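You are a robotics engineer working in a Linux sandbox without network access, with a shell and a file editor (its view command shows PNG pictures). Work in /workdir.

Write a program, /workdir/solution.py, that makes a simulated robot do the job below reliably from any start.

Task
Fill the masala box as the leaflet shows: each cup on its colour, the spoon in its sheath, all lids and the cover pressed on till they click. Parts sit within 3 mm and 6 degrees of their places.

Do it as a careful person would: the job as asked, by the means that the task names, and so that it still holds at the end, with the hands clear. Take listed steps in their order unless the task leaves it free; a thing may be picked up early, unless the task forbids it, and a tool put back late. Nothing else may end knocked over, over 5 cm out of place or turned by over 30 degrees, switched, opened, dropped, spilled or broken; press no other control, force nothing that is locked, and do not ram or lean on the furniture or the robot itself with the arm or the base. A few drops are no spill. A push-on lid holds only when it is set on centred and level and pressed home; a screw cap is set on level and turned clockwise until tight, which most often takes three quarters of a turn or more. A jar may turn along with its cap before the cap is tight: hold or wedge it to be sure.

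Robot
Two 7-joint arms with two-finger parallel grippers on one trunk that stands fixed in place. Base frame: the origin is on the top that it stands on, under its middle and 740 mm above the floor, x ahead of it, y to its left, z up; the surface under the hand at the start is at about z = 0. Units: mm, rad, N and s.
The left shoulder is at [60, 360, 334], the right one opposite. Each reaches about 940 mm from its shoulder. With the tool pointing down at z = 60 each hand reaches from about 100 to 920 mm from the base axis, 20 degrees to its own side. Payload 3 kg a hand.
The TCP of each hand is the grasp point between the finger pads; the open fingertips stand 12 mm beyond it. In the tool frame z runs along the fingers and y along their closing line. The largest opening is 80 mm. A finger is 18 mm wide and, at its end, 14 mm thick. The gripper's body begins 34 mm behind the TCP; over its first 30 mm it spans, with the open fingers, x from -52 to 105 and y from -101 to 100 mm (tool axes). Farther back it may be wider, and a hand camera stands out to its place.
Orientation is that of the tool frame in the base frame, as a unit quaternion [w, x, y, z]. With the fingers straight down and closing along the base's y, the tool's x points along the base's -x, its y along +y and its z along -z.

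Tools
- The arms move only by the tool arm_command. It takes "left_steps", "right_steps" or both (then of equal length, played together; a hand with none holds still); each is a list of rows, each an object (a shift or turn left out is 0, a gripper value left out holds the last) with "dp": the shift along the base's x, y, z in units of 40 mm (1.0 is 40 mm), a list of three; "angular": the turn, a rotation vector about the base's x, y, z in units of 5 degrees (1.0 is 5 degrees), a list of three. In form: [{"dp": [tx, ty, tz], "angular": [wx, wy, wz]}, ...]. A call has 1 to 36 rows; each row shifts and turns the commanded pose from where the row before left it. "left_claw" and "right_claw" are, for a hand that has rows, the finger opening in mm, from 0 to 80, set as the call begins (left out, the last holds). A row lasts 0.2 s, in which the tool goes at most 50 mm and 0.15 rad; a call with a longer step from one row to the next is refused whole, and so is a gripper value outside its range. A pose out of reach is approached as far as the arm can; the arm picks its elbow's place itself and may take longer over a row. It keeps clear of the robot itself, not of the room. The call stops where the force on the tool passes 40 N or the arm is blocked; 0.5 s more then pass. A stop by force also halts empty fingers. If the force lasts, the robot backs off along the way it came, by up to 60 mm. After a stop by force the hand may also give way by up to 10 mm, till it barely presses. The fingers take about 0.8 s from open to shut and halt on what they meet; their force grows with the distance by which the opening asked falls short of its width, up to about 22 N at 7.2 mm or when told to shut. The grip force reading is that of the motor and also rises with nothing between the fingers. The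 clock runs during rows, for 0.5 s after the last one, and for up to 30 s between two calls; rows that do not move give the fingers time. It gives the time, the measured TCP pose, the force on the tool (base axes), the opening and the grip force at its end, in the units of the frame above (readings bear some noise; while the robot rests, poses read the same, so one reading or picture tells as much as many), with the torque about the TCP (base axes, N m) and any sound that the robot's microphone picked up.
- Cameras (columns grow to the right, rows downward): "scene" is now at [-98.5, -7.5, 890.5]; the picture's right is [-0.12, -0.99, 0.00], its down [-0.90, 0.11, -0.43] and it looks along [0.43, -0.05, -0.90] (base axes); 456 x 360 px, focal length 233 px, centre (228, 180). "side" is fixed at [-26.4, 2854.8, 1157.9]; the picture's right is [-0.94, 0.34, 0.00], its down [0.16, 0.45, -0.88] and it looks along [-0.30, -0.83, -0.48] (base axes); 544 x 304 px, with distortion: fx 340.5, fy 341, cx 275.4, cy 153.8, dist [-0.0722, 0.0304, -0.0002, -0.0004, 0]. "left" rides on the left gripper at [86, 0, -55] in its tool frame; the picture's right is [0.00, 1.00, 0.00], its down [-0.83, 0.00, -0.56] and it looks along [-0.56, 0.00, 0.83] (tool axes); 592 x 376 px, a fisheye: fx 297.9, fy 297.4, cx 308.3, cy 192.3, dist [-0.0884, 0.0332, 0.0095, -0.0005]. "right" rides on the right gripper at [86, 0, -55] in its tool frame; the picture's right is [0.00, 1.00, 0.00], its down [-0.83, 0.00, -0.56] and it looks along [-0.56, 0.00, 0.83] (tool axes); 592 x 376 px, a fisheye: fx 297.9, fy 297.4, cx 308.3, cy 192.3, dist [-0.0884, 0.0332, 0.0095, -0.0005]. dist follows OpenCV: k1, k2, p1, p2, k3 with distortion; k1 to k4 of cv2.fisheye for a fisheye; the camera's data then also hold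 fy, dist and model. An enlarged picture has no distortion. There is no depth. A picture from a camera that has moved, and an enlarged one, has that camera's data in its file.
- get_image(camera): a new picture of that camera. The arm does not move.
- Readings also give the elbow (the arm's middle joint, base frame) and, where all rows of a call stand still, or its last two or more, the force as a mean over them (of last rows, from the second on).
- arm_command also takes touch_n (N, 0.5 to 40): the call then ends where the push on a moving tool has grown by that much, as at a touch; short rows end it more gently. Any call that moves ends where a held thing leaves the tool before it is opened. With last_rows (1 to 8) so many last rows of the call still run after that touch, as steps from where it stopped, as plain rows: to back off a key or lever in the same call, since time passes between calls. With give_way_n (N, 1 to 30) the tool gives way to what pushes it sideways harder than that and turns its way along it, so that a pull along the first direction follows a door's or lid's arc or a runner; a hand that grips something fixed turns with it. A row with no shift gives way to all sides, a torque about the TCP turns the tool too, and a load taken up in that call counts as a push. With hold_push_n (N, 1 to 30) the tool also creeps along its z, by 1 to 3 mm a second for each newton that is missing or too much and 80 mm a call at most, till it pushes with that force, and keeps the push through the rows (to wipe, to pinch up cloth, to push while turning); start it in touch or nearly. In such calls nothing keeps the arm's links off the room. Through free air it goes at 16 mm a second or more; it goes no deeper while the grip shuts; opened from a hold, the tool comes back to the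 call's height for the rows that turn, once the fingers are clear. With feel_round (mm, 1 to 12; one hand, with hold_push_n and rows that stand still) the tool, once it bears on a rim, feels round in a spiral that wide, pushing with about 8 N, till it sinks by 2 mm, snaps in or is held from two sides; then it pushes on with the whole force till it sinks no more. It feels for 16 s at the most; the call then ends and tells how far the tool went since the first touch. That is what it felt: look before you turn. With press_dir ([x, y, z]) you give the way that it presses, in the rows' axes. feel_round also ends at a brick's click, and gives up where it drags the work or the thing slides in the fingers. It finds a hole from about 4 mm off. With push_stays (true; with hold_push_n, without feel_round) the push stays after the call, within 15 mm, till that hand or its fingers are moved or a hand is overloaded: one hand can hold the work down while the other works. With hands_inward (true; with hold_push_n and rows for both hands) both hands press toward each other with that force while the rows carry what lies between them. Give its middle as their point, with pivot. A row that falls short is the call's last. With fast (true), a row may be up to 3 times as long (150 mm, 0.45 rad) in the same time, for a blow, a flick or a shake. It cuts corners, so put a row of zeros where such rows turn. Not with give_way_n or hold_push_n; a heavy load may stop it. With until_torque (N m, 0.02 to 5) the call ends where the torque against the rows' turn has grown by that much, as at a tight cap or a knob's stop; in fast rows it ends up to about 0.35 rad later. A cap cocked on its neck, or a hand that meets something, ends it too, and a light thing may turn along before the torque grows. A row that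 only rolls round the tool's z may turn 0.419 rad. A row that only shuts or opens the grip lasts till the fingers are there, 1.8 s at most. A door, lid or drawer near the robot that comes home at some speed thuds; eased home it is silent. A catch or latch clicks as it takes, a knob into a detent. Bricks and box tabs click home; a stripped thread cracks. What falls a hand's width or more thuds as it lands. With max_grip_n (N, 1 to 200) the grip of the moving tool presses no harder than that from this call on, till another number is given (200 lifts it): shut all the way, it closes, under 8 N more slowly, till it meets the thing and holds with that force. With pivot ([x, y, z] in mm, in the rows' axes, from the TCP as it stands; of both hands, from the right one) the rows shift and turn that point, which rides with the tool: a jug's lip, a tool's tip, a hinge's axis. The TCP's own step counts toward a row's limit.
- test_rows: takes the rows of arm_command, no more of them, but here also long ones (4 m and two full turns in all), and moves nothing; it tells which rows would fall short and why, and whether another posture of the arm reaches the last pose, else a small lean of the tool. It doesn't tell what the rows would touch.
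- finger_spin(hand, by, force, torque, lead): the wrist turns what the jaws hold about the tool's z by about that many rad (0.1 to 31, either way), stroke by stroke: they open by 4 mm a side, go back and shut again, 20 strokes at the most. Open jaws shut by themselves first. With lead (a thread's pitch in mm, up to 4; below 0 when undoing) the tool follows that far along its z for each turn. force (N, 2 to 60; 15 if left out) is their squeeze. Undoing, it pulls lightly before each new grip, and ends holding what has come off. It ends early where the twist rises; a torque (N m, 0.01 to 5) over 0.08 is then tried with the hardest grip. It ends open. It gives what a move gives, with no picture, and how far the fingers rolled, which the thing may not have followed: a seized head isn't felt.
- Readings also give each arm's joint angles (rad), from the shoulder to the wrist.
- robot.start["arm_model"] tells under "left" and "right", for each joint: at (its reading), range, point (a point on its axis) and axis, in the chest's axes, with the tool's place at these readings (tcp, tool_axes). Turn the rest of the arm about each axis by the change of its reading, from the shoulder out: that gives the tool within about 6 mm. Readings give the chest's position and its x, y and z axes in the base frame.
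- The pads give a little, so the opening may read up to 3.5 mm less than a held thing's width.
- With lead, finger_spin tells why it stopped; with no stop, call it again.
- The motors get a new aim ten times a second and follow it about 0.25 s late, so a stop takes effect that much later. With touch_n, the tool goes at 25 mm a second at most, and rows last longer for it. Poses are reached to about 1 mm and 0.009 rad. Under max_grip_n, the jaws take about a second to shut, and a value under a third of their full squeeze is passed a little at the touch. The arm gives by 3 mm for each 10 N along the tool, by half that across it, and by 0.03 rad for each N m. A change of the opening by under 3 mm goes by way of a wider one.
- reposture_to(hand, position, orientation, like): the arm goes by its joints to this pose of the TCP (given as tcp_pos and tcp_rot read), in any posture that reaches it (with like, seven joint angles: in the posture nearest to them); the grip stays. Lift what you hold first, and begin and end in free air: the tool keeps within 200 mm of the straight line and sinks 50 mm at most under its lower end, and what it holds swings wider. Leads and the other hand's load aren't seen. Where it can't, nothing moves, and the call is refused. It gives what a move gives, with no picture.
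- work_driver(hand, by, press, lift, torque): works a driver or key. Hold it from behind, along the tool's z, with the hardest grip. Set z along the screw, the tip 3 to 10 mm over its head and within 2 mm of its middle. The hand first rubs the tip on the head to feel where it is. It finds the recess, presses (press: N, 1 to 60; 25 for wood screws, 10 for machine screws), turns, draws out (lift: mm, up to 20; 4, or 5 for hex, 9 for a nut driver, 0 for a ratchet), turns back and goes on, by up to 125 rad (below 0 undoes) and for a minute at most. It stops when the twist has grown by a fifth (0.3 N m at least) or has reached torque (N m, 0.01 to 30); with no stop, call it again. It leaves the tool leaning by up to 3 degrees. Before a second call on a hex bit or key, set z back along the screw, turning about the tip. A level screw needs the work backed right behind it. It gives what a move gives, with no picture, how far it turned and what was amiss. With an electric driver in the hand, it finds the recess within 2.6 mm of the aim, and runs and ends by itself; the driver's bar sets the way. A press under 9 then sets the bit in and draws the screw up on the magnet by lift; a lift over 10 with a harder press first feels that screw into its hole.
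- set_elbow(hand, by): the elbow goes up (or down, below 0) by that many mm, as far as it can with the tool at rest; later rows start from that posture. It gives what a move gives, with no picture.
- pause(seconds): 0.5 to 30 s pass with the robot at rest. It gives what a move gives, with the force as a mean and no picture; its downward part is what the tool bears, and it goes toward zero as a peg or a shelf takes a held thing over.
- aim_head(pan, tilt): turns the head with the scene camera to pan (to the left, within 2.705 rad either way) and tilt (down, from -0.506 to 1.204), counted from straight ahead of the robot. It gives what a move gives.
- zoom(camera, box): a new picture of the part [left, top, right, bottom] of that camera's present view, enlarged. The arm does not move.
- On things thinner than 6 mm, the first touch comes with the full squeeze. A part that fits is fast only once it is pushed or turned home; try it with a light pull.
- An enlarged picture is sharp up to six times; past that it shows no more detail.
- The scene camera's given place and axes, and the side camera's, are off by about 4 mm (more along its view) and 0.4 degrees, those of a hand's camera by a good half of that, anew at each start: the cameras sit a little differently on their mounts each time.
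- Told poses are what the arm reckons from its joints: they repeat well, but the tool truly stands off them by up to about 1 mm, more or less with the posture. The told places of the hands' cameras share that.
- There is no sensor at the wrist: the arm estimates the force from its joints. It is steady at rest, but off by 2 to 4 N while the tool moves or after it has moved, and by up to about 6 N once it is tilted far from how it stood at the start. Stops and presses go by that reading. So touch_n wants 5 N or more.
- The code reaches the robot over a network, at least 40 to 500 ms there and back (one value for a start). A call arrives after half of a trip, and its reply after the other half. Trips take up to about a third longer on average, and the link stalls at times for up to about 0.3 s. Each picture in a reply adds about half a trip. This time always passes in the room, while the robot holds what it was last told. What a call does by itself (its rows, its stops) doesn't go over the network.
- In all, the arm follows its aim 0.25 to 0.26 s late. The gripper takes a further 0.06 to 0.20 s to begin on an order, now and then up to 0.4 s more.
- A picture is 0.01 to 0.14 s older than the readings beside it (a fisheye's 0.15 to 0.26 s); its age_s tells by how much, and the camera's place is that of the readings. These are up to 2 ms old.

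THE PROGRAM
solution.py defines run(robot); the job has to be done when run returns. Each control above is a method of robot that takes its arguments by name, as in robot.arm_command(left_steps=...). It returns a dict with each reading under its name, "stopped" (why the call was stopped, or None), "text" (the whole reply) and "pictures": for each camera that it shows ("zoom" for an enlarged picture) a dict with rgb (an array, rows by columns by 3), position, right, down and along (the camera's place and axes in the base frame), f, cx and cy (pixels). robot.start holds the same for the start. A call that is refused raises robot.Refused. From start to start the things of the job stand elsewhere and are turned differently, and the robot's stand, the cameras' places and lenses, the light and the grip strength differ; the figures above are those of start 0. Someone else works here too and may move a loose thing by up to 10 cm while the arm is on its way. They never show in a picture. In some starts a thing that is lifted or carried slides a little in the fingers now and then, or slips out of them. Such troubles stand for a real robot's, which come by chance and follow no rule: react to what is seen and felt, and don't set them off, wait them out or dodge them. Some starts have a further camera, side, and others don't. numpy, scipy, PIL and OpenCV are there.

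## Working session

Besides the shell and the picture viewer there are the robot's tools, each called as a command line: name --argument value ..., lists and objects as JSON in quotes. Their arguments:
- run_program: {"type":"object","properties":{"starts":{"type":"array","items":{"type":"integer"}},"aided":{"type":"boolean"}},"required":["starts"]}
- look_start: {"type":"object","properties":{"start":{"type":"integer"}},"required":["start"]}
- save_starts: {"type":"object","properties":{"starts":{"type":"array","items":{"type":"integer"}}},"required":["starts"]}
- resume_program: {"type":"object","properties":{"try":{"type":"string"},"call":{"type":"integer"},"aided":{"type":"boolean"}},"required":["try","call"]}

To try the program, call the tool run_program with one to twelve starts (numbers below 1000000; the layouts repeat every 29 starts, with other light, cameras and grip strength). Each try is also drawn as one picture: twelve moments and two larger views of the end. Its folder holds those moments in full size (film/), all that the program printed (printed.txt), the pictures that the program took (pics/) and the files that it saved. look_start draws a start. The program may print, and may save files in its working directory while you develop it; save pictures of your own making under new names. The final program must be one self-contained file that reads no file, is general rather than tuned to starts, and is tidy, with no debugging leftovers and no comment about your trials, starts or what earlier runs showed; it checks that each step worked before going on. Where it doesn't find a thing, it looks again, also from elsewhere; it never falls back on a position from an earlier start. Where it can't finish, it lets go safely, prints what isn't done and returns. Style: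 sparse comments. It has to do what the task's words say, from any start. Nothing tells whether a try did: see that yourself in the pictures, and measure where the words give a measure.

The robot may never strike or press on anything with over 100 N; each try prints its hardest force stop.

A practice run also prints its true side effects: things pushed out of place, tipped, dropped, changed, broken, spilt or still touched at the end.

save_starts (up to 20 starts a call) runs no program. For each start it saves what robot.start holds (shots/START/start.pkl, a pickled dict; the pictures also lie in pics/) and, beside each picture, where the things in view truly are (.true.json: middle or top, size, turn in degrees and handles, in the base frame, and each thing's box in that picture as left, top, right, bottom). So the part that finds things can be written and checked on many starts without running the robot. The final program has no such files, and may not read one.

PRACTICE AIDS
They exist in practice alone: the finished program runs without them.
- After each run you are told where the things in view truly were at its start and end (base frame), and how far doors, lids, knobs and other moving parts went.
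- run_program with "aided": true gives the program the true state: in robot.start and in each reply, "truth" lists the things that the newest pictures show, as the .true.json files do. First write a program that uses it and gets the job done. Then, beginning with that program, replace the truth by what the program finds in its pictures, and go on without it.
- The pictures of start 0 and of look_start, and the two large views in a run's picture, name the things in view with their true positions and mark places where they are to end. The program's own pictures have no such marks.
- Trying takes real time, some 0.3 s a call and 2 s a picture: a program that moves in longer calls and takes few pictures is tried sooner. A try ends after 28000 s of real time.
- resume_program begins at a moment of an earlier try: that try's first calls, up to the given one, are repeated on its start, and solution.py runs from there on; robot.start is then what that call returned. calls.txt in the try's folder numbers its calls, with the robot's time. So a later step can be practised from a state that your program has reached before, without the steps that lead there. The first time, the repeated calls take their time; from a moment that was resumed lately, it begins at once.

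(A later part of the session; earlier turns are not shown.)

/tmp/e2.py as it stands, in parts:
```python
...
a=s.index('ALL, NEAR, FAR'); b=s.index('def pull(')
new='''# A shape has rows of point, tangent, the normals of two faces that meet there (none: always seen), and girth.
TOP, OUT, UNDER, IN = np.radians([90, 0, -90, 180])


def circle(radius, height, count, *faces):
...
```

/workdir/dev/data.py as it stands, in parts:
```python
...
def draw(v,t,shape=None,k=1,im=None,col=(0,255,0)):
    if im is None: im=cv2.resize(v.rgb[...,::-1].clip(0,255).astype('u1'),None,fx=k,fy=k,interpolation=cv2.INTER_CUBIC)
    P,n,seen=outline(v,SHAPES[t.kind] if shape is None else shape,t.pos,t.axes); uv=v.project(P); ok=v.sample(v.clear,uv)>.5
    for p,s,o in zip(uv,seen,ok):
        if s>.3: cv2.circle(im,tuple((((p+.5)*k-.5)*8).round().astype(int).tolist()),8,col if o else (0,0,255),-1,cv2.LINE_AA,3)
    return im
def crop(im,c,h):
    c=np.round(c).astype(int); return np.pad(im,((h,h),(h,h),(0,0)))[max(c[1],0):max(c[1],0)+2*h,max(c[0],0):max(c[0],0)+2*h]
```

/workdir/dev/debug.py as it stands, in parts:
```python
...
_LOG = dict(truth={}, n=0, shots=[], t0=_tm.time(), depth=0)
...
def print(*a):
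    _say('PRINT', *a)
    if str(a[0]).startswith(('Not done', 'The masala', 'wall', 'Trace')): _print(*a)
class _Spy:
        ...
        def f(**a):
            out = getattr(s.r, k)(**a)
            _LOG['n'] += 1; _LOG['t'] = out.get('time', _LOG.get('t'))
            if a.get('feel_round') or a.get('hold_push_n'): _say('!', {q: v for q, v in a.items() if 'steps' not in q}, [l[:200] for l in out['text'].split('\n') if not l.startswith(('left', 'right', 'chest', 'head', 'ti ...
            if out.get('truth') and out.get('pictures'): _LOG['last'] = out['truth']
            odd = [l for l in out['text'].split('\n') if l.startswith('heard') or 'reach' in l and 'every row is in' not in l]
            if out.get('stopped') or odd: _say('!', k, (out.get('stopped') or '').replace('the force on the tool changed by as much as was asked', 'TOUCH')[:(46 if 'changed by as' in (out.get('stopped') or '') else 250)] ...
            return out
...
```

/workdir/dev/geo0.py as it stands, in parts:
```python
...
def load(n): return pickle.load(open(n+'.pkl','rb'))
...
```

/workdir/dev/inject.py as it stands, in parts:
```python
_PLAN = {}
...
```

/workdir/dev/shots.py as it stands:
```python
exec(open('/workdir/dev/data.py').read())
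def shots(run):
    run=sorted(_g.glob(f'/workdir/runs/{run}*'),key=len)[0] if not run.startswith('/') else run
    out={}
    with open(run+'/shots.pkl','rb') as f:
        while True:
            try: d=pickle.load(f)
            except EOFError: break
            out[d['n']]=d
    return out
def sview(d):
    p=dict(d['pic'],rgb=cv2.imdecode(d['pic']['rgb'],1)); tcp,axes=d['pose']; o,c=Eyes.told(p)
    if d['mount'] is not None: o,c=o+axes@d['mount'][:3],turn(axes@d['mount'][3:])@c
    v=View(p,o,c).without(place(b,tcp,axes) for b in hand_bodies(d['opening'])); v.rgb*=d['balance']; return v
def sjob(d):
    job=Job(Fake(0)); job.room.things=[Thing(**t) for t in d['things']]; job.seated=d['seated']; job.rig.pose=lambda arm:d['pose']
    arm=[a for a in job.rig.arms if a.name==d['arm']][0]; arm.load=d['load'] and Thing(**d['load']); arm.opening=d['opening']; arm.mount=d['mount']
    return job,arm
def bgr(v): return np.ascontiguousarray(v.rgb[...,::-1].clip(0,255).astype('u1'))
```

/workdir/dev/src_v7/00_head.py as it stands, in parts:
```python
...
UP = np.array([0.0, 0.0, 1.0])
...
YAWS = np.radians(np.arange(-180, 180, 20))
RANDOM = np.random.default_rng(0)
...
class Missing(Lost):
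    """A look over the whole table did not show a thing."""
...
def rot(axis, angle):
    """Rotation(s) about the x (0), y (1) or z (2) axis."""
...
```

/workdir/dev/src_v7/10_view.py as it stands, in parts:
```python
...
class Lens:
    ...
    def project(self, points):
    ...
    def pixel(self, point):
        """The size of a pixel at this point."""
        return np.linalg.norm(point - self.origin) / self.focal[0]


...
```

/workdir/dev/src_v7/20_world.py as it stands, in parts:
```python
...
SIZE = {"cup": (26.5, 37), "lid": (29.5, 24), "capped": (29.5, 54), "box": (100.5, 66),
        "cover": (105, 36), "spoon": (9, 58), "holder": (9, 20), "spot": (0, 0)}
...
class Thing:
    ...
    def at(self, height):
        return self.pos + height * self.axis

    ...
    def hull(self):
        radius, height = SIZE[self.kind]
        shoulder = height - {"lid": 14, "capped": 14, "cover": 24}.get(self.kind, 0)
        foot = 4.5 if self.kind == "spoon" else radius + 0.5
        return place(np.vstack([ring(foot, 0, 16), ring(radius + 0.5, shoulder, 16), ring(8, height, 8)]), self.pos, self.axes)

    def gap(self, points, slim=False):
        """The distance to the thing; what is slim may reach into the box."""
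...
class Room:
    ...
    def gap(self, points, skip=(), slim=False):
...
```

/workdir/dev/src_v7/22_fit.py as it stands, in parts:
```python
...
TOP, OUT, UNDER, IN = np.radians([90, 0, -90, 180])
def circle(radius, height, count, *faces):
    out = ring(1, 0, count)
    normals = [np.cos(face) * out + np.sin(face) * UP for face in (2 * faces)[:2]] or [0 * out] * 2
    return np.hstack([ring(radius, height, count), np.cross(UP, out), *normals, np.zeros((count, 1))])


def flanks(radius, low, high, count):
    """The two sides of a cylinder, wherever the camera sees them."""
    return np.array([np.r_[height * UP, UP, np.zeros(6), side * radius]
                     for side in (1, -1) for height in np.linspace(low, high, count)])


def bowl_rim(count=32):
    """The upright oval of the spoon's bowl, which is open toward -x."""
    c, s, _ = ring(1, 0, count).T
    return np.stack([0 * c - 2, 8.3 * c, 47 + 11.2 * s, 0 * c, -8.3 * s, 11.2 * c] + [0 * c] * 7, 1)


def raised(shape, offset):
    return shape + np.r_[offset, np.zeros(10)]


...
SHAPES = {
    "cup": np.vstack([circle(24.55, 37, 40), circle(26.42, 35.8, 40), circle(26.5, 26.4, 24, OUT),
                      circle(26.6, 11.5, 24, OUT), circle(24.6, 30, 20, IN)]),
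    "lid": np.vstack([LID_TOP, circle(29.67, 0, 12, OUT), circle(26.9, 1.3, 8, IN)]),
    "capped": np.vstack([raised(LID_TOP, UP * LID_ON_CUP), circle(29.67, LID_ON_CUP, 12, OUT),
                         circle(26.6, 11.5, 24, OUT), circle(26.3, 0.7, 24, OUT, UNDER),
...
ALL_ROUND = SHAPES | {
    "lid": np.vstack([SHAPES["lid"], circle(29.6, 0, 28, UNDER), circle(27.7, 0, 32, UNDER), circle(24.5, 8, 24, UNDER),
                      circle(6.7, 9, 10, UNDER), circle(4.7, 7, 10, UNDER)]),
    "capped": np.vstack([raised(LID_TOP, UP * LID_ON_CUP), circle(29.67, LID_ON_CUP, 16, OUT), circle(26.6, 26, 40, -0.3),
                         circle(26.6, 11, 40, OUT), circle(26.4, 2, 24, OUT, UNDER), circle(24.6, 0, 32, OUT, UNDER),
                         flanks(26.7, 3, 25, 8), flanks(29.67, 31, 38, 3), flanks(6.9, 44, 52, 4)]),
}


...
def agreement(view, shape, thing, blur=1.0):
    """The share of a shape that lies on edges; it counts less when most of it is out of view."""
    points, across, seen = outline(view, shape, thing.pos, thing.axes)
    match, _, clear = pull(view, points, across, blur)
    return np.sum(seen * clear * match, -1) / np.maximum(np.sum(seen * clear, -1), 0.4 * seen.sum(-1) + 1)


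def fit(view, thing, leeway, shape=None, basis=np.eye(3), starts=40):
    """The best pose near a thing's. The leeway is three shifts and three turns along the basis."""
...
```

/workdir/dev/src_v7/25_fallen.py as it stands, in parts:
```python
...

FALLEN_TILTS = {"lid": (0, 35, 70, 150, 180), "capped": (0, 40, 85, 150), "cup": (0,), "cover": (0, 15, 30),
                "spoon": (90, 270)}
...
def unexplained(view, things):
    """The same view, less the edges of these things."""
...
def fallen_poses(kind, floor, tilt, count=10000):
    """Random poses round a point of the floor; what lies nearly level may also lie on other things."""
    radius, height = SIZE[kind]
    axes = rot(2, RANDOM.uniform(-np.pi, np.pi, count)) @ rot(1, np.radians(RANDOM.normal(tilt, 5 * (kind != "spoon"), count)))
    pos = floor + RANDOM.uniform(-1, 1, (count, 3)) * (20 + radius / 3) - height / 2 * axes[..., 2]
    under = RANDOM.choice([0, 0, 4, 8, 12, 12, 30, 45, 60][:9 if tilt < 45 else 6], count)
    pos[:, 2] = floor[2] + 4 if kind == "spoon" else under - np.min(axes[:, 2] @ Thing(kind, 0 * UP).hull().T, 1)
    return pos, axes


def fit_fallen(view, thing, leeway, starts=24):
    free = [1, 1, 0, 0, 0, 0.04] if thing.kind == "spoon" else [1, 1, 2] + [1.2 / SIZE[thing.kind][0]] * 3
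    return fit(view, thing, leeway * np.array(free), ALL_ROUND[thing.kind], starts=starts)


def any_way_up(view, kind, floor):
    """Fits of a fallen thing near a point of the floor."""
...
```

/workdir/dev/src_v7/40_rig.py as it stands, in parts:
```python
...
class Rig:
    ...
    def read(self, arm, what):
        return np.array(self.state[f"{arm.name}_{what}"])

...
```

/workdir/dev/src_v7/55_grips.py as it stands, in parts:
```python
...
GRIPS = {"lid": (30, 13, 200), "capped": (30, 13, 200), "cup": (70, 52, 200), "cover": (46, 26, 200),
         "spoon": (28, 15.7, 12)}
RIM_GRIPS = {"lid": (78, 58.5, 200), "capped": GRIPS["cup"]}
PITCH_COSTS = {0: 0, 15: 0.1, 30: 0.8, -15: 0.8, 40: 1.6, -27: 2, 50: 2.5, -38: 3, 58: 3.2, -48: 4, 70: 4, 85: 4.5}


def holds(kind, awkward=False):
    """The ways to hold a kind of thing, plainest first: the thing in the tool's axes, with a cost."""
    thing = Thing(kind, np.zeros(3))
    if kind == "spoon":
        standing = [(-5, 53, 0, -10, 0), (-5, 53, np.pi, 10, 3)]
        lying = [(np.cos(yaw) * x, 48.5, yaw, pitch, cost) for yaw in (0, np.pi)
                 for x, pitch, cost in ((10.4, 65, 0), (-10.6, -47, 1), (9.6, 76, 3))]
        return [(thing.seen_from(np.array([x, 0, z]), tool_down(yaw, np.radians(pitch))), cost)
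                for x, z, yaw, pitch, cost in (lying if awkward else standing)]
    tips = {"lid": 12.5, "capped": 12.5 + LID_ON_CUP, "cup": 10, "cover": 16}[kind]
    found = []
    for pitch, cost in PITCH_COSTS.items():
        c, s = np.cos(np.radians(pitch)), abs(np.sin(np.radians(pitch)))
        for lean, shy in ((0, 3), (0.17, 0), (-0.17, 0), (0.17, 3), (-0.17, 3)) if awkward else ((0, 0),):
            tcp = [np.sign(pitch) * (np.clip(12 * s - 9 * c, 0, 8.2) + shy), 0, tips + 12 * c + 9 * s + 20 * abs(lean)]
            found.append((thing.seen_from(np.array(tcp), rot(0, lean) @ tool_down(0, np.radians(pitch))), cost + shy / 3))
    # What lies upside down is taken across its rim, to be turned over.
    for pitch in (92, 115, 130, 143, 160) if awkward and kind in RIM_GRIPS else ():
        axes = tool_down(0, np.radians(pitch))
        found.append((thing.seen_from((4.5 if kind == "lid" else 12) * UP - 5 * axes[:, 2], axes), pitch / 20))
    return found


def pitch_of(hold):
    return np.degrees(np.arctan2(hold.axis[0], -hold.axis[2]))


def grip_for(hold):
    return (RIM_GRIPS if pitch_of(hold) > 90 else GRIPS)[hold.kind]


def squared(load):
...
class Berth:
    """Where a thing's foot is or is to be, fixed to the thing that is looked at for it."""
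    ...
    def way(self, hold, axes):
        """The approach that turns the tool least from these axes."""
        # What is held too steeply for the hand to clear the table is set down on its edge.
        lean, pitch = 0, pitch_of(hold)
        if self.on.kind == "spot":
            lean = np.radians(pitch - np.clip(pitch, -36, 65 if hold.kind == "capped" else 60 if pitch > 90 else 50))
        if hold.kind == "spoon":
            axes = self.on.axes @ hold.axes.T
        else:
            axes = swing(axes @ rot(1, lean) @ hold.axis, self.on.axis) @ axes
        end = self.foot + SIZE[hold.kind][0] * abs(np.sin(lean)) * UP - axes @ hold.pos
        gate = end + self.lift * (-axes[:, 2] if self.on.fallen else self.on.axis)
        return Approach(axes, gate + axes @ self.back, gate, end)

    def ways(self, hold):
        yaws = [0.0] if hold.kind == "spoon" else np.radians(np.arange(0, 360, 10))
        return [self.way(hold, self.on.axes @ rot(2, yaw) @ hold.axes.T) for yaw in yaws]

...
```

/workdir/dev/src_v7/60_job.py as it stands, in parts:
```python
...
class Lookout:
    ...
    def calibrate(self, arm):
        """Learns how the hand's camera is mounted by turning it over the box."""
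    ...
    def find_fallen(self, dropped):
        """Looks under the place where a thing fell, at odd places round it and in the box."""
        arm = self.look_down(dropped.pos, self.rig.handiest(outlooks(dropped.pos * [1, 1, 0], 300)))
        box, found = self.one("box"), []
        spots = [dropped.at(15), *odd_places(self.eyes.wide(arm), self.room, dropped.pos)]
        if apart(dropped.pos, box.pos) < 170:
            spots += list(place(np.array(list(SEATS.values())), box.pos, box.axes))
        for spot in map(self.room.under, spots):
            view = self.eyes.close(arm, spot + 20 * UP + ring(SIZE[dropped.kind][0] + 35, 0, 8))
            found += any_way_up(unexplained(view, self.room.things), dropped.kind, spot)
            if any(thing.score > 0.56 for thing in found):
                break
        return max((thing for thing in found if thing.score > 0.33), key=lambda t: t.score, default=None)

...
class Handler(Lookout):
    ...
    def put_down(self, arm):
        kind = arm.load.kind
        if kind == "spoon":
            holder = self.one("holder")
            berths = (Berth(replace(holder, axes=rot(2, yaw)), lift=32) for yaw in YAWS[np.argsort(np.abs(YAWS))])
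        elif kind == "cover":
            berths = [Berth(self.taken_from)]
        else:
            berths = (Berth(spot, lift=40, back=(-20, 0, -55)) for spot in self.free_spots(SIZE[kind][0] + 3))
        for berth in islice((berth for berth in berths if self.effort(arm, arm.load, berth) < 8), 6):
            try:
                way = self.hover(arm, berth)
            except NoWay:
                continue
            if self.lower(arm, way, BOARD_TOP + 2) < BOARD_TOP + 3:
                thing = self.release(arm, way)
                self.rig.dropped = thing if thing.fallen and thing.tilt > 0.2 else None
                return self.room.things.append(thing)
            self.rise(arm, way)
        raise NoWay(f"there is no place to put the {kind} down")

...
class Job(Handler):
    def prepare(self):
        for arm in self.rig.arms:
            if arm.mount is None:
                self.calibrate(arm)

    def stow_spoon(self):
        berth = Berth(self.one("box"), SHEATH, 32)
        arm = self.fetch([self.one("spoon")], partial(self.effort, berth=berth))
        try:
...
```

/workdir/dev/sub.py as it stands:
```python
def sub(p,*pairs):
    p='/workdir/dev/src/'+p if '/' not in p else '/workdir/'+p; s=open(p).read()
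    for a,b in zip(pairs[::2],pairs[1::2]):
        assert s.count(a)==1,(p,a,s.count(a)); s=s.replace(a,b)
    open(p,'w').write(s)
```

```bash
cd /workdir; cat > dev/t67.py <<'E'
exec(open('/workdir/dev/shots.py').read())
C=pickle.load(open('/workdir/dev/spoons.pkl','rb'))
shapes={'old':SHAPES['spoon'],
 'new':np.vstack([bowl_rim(),flanks(4,1,25,13),flanks(3.2,29,29,1),flanks(2.4,32,32,1),circle(3.9,0.3,20,OUT)]),
 'new2':np.vstack([raised(bowl_rim(),[1,0,0]),flanks(4,1,25,13),circle(3.9,0.3,20,OUT)]),
 'handle':np.vstack([flanks(4,1,25,13)]), 'bowl':bowl_rim()}
ims=[]
for r,n,d,t in C[::3]:
    v=sview(d); c=np.array(t['centre'],float); floor=c-4*UP; line=f'{r} {n} '
    for k,sh in shapes.items():
        if k in('handle','bowl'): line+=f' {k} {agreement(v,sh,f0):.2f}'; continue
        ALL_ROUND['spoon']=sh
        F=any_way_up(v,'spoon',floor); f=max(F,key=lambda t:t.score); line+=f' {k} {f.score:.2f} {(f.at(29)-c).round(1)}'
        if k=='old':
            f0=f; im=draw(v,f,sh,2); ims.append(cv2.resize(crop(im,v.project(c)*2,int(80/v.pixel(c))),(270,270)))
    print(line,flush=True)
ims=(ims+[ims[0]*0]*20)[:20]
cv2.imwrite('/workdir/dev/a.png',np.vstack([np.hstack(ims[i:i+5]) for i in range(0,20,5)]))
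E
python dev/t67.py
```

```text
501 102  old 0.51 [ 0.7  0.1 -0. ] new 0.51 [ 0.8  0.1 -0. ] new2 0.53 [ 0.8  0.1 -0. ] handle 0.76 bowl 0.36
501 125  old 0.40 [ 22.5 -22.   -0. ] new 0.34 [ 0.4  1.2 -0. ] new2 0.34 [ 1.3  2.1 -0. ] handle 0.10 bowl 0.00
501 149  old 0.52 [ 1.1 -0.2 -0. ] new 0.51 [ 1.1 -0.1 -0. ] new2 0.51 [ 1.1 -0.2 -0. ] handle 0.70 bowl 0.34
501 180  old 0.35 [0.3 2.1 0. ] new 0.30 [ 0.4  1.4 -0. ] new2 0.33 [ 0.3  1.5 -0. ] handle 0.37 bowl 0.13
501 205  old 0.40 [0.3 3.4 0. ] new 0.34 [0.3 3.4 0. ] new2 0.33 [0.6 2.8 0. ] handle 0.31 bowl 0.29
501 229  old 0.42 [ 1.1  2.7 -0. ] new 0.41 [ 1.1  2.7 -0. ] new2 0.42 [ 1.   2.8 -0. ] handle 0.57 bowl 0.31
501 253  old 0.35 [2.4 0.1 0. ] new 0.29 [2.4 0.1 0. ] new2 0.32 [ 2.5 -0.2  0. ] handle 0.25 bowl 0.20
501 268  old 0.43 [ 23.7 -19.8  -0. ] new 0.28 [ 2.1  1.2 -0. ] new2 0.29 [2.2 1.  0. ] handle 0.07 bowl 0.00
504 121  old 0.39 [ 1.  -1.9 -0. ] new 0.39 [ 0.8 -3.6  0. ] new2 0.39 [ 1.1 -1.3 -0. ] handle 0.46 bowl 0.30
504 132  old 0.50 [ 2.  -1.6 -0. ] new 0.50 [ 2.1 -1.5 -0. ] new2 0.50 [ 2.  -1.6 -0. ] handle 0.75 bowl 0.34
504 158  old 0.46 [0.  1.1 0. ] new 0.48 [0.1 1.1 0. ] new2 0.47 [0.  1.1 0. ] handle 0.68 bowl 0.31
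504 169  old 0.47 [-0.4  0.7 -0. ] new 0.54 [-29.3   4.4   0. ] new2 0.53 [-28.5   4.2   0. ] handle 0.76 bowl 0.26
506 121  old 0.46 [-0.9  0.4  0. ] new 0.53 [-0.9  0.4  0. ] new2 0.53 [ 0.4 -0.5  0. ] handle 0.74 bowl 0.56
506 164  old 0.42 [-0.2 -2.9  0. ] new 0.43 [-0.1 -2.8  0. ] new2 0.41 [-0.3 -2.8  0. ] handle 0.63 bowl 0.28
506 211  old 0.42 [-0.8 -0.7  0. ] new 0.42 [-1.1 -1.2 -0. ] new2 0.42 [-1.  -1.1 -0. ] handle 0.52 bowl 0.36
509 123  old 0.47 [-0.6 -0.6 -0. ] new 0.48 [-0.6 -0.6 -0. ] new2 0.47 [-0.6 -0.7 -0. ] handle 0.72 bowl 0.29
509 133  old 0.42 [ 0.2  0.2 -0. ] new 0.43 [ 0.2  0.2 -0. ] new2 0.42 [ 0.2  0.1 -0. ] handle 0.62 bowl 0.30
509 152  old 0.45 [-0.1  0.  -0. ] new 0.45 [ 0.2  0.3 -0. ] new2 0.45 [-0.  0. -0.] handle 0.55 bowl 0.35
509 165  old 0.44 [ 0.5  0.3 -0. ] new 0.43 [-0.5 -0.7 -0. ] new2 0.43 [ 0.6  0.3 -0. ] handle 0.60 bowl 0.36
```

View /workdir/dev/a.png

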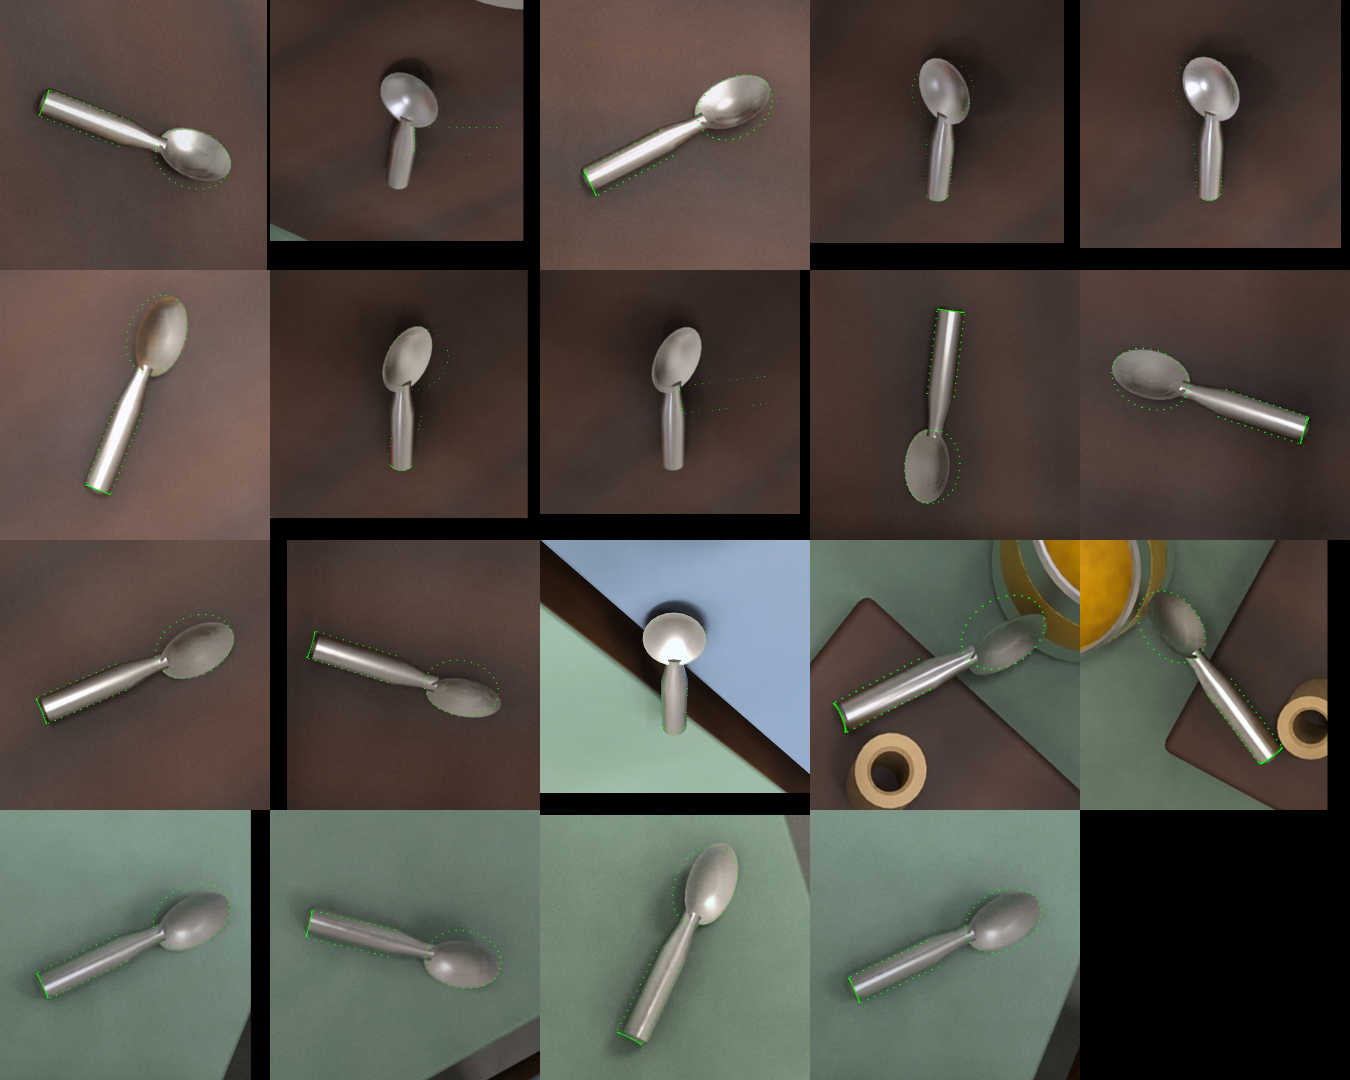

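```bash
cd /workdir; cat > dev/e1.py <<'E'
import sys; sys.path.insert(0,'/workdir/dev')
from sub import sub
sub('25_fallen.py',
'''FALLEN_TILTS = {"lid": (0, 35, 70, 150, 180), "capped"''','''FALLEN_TILTS = {"lid": (0, 35, 70, 120, 150, 180), "capped"''',
'''    axes = rot(2, RANDOM.uniform(-np.pi, np.pi, count)) @ rot(1, np.radians(RANDOM.normal(tilt, 5 * (kind != "spoon"), count)))
''','''    heading, roll = rot(2, RANDOM.uniform(-np.pi, np.pi, (2, count)))
    axes = heading @ rot(1, np.radians(RANDOM.normal(tilt, 5 * (kind != "spoon"), count))) @ roll
''',
'''    free = [1, 1, 0, 0, 0, 0.04] if thing.kind == "spoon" else [1, 1, 2] + [1.2 / SIZE[thing.kind][0]] * 3
    return fit(view, thing, leeway * np.array(free), ALL_ROUND[thing.kind], starts=starts)
''','''    free, basis = [1, 1, 2] + [1.2 / SIZE[thing.kind][0]] * 3, np.eye(3)
    if thing.kind == "spoon":
        free, basis = [1, 1, 0, 0.12, 0, 0.04], np.array([thing.axis, np.cross(UP, thing.axis), UP]).T
    return fit(view, thing, leeway * np.array(free), ALL_ROUND[thing.kind], basis, starts)
''')
sub('55_grips.py',
'''RIM_GRIPS = {"lid": (78, 58.5, 200), "capped": GRIPS["cup"]}
''','''RIM_GRIPS = {"lid": (78, 58.5, 200), "capped": GRIPS["cup"]}
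HANDLE_GRIP = (20, 7, 200)
''',
'''        lying = [(np.cos(yaw) * x, 48.5, yaw, pitch, cost) for yaw in (0, np.pi)
                 for x, pitch, cost in ((10.4, 65, 0), (-10.6, -47, 1), (9.6, 76, 3))]
''','''        lying = [(11.8, 24, 0, 62, 0), (12, 27, 0, 48, 0.5), (11.8, 28, np.pi, -42, 1), (11, 21, 0, 74, 3)]
''',
'''def grip_for(hold):
''','''def grip_for(hold):
    if hold.kind == "spoon" and abs(pitch_of(hold)) > 30:
        return HANDLE_GRIP
''',
'''        if hold.kind == "spoon":
            axes = self.on.axes @ hold.axes.T
''','''        if hold.kind == "spoon" and not self.on.fallen:
            axes = self.on.axes @ hold.axes.T
''',
'''        yaws = [0.0] if hold.kind == "spoon" else np.radians(np.arange(0, 360, 10))
''','''        yaws = np.radians(np.arange(0, 360, 10))
        if hold.kind == "spoon":
            yaws = [np.arctan2(self.on.axes[2, 1], self.on.axes[2, 0]) if self.on.fallen else 0.0]
''')
sub('60_job.py',
'''            berths = (Berth(replace(holder, axes=rot(2, yaw)), lift=32) for yaw in YAWS[np.argsort(np.abs(YAWS))])
''','''            berths = (Berth(replace(holder, axes=rot(2, yaw)), 10 * UP * arm.load.fallen, 32)
                      for yaw in YAWS[np.argsort(np.abs(YAWS))])
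''',
'''            if arm.mount is None:
                self.calibrate(arm)
''','''            try:
                if arm.mount is None:
                    self.calibrate(arm)
            except NoWay as trouble:
                print(f"the {arm.name} camera's mount is taken as told: {trouble}")
''',
'''            found += any_way_up(unexplained(view, self.room.things), dropped.kind, spot)
''','''            found += [thing for thing in any_way_up(unexplained(view, self.room.things), dropped.kind, spot)
                      if self.room.gap(thing.hull(), self.room.things).mean() > 0]
''')
E
python dev/e1.py; cat dev/core.py | head -20
cat > dev/t67.py <<'E'
exec(open('/workdir/dev/shots.py').read())
C=pickle.load(open('/workdir/dev/spoons.pkl','rb'))
shapes={'old':SHAPES['spoon'],
 'r3.8':np.vstack([bowl_rim(),flanks(3.8,1,25,13),circle(3.7,0.3,32,OUT)]),
 'r3.6':np.vstack([bowl_rim(),flanks(3.6,1,25,13),circle(3.6,0.3,32,OUT)]),
 'x1':np.vstack([raised(bowl_rim(),[1,0,0]),flanks(3.8,1,25,13),circle(3.7,0.3,32,OUT)]),
 'x2':np.vstack([raised(bowl_rim(),[2,0,0]),flanks(3.8,1,25,13),circle(3.7,0.3,32,OUT)])}
ims=[]
for r,n,d,t in C[::3]:
    v=sview(d); c=np.array(t['centre'],float); floor=c-4*UP; line=f'{r} {n} '
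    for k,sh in shapes.items():
        ALL_ROUND['spoon']=sh
        F=any_way_up(v,'spoon',floor); f=max(F,key=lambda t:t.score); line+=f' {k} {f.score:.2f} {(f.at(29)-c).round(1)[:2]}'
        if k=='r3.8':
            f0=f; im=draw(v,f,sh,2); ims.append(cv2.resize(crop(im,v.project(c)*2,int(80/v.pixel(c))),(270,270)))
    print(line,flush=True)
ims=(ims+[ims[0]*0]*20)[:20]
cv2.imwrite('/workdir/dev/a.png',np.vstack([np.hstack(ims[i:i+5]) for i in range(0,20,5)]))
E
python dev/t67.py
```

```text
import glob as _g, pickle, time, os, sys
for _f in sorted(_g.glob('/workdir/dev/src/*.py')): exec(compile(open(_f).read(),_f,'exec'))
np.set_printoptions(precision=2,suppress=True,linewidth=160)
def truth_things(T):
    out=[]
    for t in T:
        k={'masala box':'box','cup lid':'lid','spice spoon':'spoon','window cover':'cover'}.get(t['name'],'cup' if t['name'].endswith(' cup') else None)
        if k: out.append(Thing(k,np.array(t['centre'])-[0,0,SIZE[k][1]/2],axes=rot(2,np.radians(t['yaw']+90)),spice=t['name'].split()[0] if k=='cup' else None))
    return out
def all_truth(s):
    import json
    seen={}
    for f in _g.glob(f'/workdir/shots/{s%29}/pics/*.true.json'):
        for t in json.load(open(f))['things']: seen[(t['name'],tuple(t['centre']))]=t
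    return list(seen.values())
OFFS={s:0 for s in (0,7,11,20,23)}; OFFS.update({s:-200 for s in (2,6,10,14,15,18,22,24,25)}); OFFS[27]=-150
def truth_room(s):
    o=OFFS.get(s%29,-100); dx=-50 if s%29==27 else 0
    return Room(truth_things(all_truth(s)),800+dx,-720+o,(545+dx,-255+o,165+o))
class Fake:
501 102  old 0.57 [ 0.1 -0.4] r3.8 0.63 [0.1 0.2] r3.6 0.65 [-0.1 -0.2] x1 0.63 [-0.2  0.8] x2 0.57 [-0.6 -0.1]
501 125  old 0.53 [1.3 1.5] r3.8 0.45 [0.9 1.9] r3.6 0.49 [1.  1.7] x1 0.46 [0.8 1.9] x2 0.44 [-0.7  0.1]
501 149  old 0.62 [0.4 0.2] r3.8 0.65 [0.2 0.3] r3.6 0.62 [0.5 0.6] x1 0.65 [-0.1  1.2] x2 0.58 [-1.3 -0.3]
501 180  old 0.40 [ 15.4 -27.1] r3.8 0.42 [-21.8 -22. ] r3.6 0.41 [2.9 5.9] x1 0.51 [-0.2  1.1] x2 0.47 [-22.6 -14.4]
501 205  old 0.46 [1.1 2.1] r3.8 0.53 [1.  1.3] r3.6 0.54 [1.4 1.7] x1 0.52 [0.2 2.1] x2 0.55 [0.2 2.4]
501 229  old 0.49 [1.  2.5] r3.8 0.55 [0.6 2.8] r3.6 0.55 [2.  1.3] x1 0.53 [1.1 2.1] x2 0.51 [1.7 1.5]
501 253  old 0.52 [1.  1.9] r3.8 0.51 [0.5 1.9] r3.6 0.56 [0.6 1.8] x1 0.53 [0.9 0.8] x2 0.50 [0.6 0.2]
501 268  old 0.49 [1.  1.8] r3.8 0.51 [0.7 1.7] r3.6 0.53 [0.7 1.6] x1 0.56 [1.  0.7] x2 0.53 [ 0.5 -0.1]
504 121  old 0.46 [ 0.1 -2.6] r3.8 0.59 [ 0.6 -4.6] r3.6 0.58 [ 1.  -1.4] x1 0.55 [13.5 -2.9] x2 0.53 [11.8 -2.3]
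504 132  old 0.72 [-28.7   0.9] r3.8 0.81 [-31.1  -3. ] r3.6 0.61 [-20.7  -1.5] x1 0.73 [-30.   -2.2] x2 0.58 [-18.5   0.4]
504 158  old 0.57 [0.4 0.9] r3.8 0.54 [1.1 1.1] r3.6 0.54 [16.2  0.2] x1 0.53 [1.1 1.2] x2 0.62 [0.7 0.1]
504 169  old 0.64 [-21.9   4.3] r3.8 0.66 [-26.4   4.3] r3.6 0.65 [-21.6   4.3] x1 0.69 [-21.7   3.3] x2 0.87 [-31.6   0.5]
506 121  old 0.53 [-25.8 -12.8] r3.8 0.47 [-24.6 -14.6] r3.6 0.59 [-26.3  -7.4] x1 0.45 [ 1.6 -8.6] x2 0.59 [-25.1 -10. ]
506 164  old 0.50 [-8.8 -0.7] r3.8 0.60 [ 2.  -0.2] r3.6 0.55 [-6.9 -5.3] x1 0.54 [-6.9  4.4] x2 0.55 [-1.8  2.5]
506 211  old 0.64 [ 26.1 -20.5] r3.8 0.65 [ 27.5 -16. ] r3.6 0.64 [ 28.2 -16.9] x1 0.61 [ 27.1 -14.3] x2 0.61 [ 24.7 -12.4]
509 123  old 0.65 [-5.7  9.8] r3.8 0.63 [-6.8 10.8] r3.6 0.62 [-9.2  6.3] x1 0.60 [-21.8  19.6] x2 0.60 [-20.7  18.6]
509 133  old 0.57 [ 22.8 -21.5] r3.8 0.59 [ 20.8 -24.2] r3.6 0.60 [ 24.7 -22.5] x1 0.60 [ 21.5 -23.6] x2 0.47 [2.5 1.8]
509 152  old 0.65 [-26.6  16.4] r3.8 0.63 [-24.2  19.8] r3.6 0.65 [-25.9  15.4] x1 0.64 [-24.9  18.8] x2 0.65 [-25.5  18.1]
509 165  old 0.73 [ 22.7 -26.3] r3.8 0.67 [ 20.  -23.6] r3.6 0.70 [ 19.6 -27.6] x1 0.73 [ 23.6 -25.8] x2 0.64 [ 21.3 -22.1]
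```

```bash
cd /workdir; python - <<'E'
import sys; sys.path.insert(0,'/workdir/dev')
from sub import sub
sub('25_fallen.py','''    heading, roll = rot(2, RANDOM.uniform(-np.pi, np.pi, (2, count)))
''','''    heading, roll = rot(2, RANDOM.uniform([[-np.pi], [-0.8]], [[np.pi], [0.8]], (2, count)))
''','0.12, 0, 0.04','0.025, 0, 0.04')
E
sed -i "s/^shapes=.*/neck=np.vstack([flanks(3.2,29,29,1),flanks(2.7,31,31,1),flanks(2.2,33,33,1)]); neck[:,3:6]=UP\nshapes={'neck':np.vstack([bowl_rim(),flanks(3.8,1,25,13),neck,circle(3.7,0.3,24,OUT)]),/; s/^ 'r3.6'.*/ 'b48':np.vstack([raised(bowl_rim(48),[.5,0,0]),flanks(3.8,1,25,13),circle(3.7,0.3,32,OUT)]),/" dev/t67.py; python dev/t67.py
```

```text
501 102  neck 0.57 [-0.2  0.7] r3.8 0.61 [-0.1 -0. ] b48 0.65 [-0.   0.3] x1 0.64 [-0.1  0.4] x2 0.63 [0.  0.6]
501 125  neck 0.50 [1.1 1.4] r3.8 0.55 [1.2 1.3] b48 0.54 [0.8 1.3] x1 0.46 [-1.3 -0.2] x2 0.46 [-0.6 -0.2]
501 149  neck 0.63 [0.1 0.3] r3.8 0.65 [0.3 0.5] b48 0.70 [0.1 0.4] x1 0.72 [0.1 0.6] x2 0.70 [-0.   0.9]
501 180  neck 0.54 [0.4 1.2] r3.8 0.57 [0.5 1.3] b48 0.54 [-0.1  1.1] x1 0.50 [-0.4  1. ] x2 0.43 [-1.1  0.9]
501 205  neck 0.52 [0.9 1.3] r3.8 0.53 [1.3 1.6] b48 0.52 [0.5 1.1] x1 0.51 [0.1 2. ] x2 0.46 [-0.9  1.7]
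501 229  neck 0.53 [0.5 2.7] r3.8 0.56 [2.2 1.3] b48 0.60 [2.1 1.3] x1 0.59 [2.  1.5] x2 0.56 [1.7 1.7]
501 253  neck 0.50 [0.3 1.7] r3.8 0.52 [0.6 1.9] b48 0.52 [0.9 0.9] x1 0.53 [0.9 0.7] x2 0.50 [0.5 0.1]
501 268  neck 0.50 [0.7 1.8] r3.8 0.51 [0.9 1.9] b48 0.52 [1.  0.8] x1 0.55 [1.  0.7] x2 0.53 [ 0.4 -0.1]
504 121  neck 0.62 [ 0.2 -1.8] r3.8 0.62 [ 0.1 -2.6] b48 0.64 [ 0.2 -2.8] x1 0.64 [ 0.7 -3.5] x2 0.64 [ 0.6 -3.2]
504 132  neck 0.66 [ 1.3 -1.6] r3.8 0.64 [ 1.2 -1.6] b48 0.65 [ 1.4 -1.8] x1 0.60 [ 1.8 -2.7] x2 0.63 [ 1.8 -2.3]
504 158  neck 0.70 [0.4 0.9] r3.8 0.69 [0.3 0.9] b48 0.68 [0.5 0.7] x1 0.62 [ 0.9 -0.2] x2 0.66 [0.8 0.1]
504 169  neck 0.66 [0.4 0.3] r3.8 0.64 [0.4 0.3] b48 0.64 [0.4 0.1] x1 0.61 [ 0.6 -0.2] x2 0.64 [ 0.6 -1.3]
506 121  neck 0.46 [-1.8  1.1] r3.8 0.48 [ -3.3 -14.5] b48 0.55 [13.1  3.2] x1 0.45 [ 0.3 -0.5] x2 0.51 [ 0.9 -0.7]
506 164  neck 0.37 [ 1.  -2.8] r3.8 0.37 [ 0.2 -2. ] b48 0.43 [ 0.5 -0.9] x1 0.42 [ 1.3 -2.1] x2 0.38 [1.6 2.6]
506 211  neck 0.53 [-0.7 -1.3] r3.8 0.46 [-0.2  0.3] b48 0.54 [-0.7 -1. ] x1 0.49 [-0.7 -0.8] x2 0.50 [-0.6 -0.4]
509 123  neck 0.47 [-0.7 -0.8] r3.8 0.72 [-23.8  27. ] b48 0.55 [0.9 0.7] x1 0.47 [ 0.2 -0.7] x2 0.44 [-0.4 -0.6]
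509 133  neck 0.48 [ 0.8 -0.3] r3.8 0.49 [1.4 1.1] b48 0.51 [1.3 0.9] x1 0.50 [1.2 0.7] x2 0.50 [1.  0.5]
509 152  neck 0.59 [0.1 0.9] r3.8 0.52 [0.7 2.3] b48 0.60 [0.2 1.1] x1 0.57 [0.2 1.3] x2 0.59 [0.2 1.7]
509 165  neck 0.52 [ 0.1 -1.1] r3.8 0.49 [1.  0.8] b48 0.52 [0.9 0.5] x1 0.51 [0.7 0.3] x2 0.51 [0.6 0.1]
```

```bash
cd /workdir; python - <<'E'
import sys; sys.path.insert(0,'/workdir/dev')
from sub import sub
sub('22_fit.py','''                         flanks(26.7, 3, 25, 8), flanks(29.67, 31, 38, 3), flanks(6.9, 44, 52, 4)]),
''','''                         flanks(26.7, 3, 25, 8), flanks(29.67, 31, 38, 3), flanks(6.9, 44, 52, 4)]),
    "spoon": np.vstack([bowl_rim(48), flanks(3.8, 1, 25, 13), flanks(2.7, 30.5, 31.5, 3), circle(3.7, 0.3, 24, OUT)]),
''')
E
cat dev/inject.py | sed -e '/^_run1 = run/,$d' > dev/inject_spoon.py; cat >> dev/inject_spoon.py <<'E'
_run1 = run
_att = Job.attempt
Job.attempt = lambda s, name, step: ('camera' in name or 'spoon' in name) and _att(s, name, step)
_surv = Job.survey
def _surv2(s):
    _LOG['sv'] = _LOG.get('sv', 0) + 1
    if _LOG['sv'] > 3: raise Missing('enough')
    _surv(s)
Job.survey = _surv2
def run(robot):
    R = _LOG['R'] = np.random.default_rng(int(abs(robot.start['left_tcp_pos'][0]) * 100 + abs(robot.start['right_tcp_pos'][1]) * 77))
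    _PLAN.update({('spoon', 0): 'table'})
    _run1(robot)
E
dev/build.sh debug dev/inject_spoon.py
```

```text
1964 lines
```

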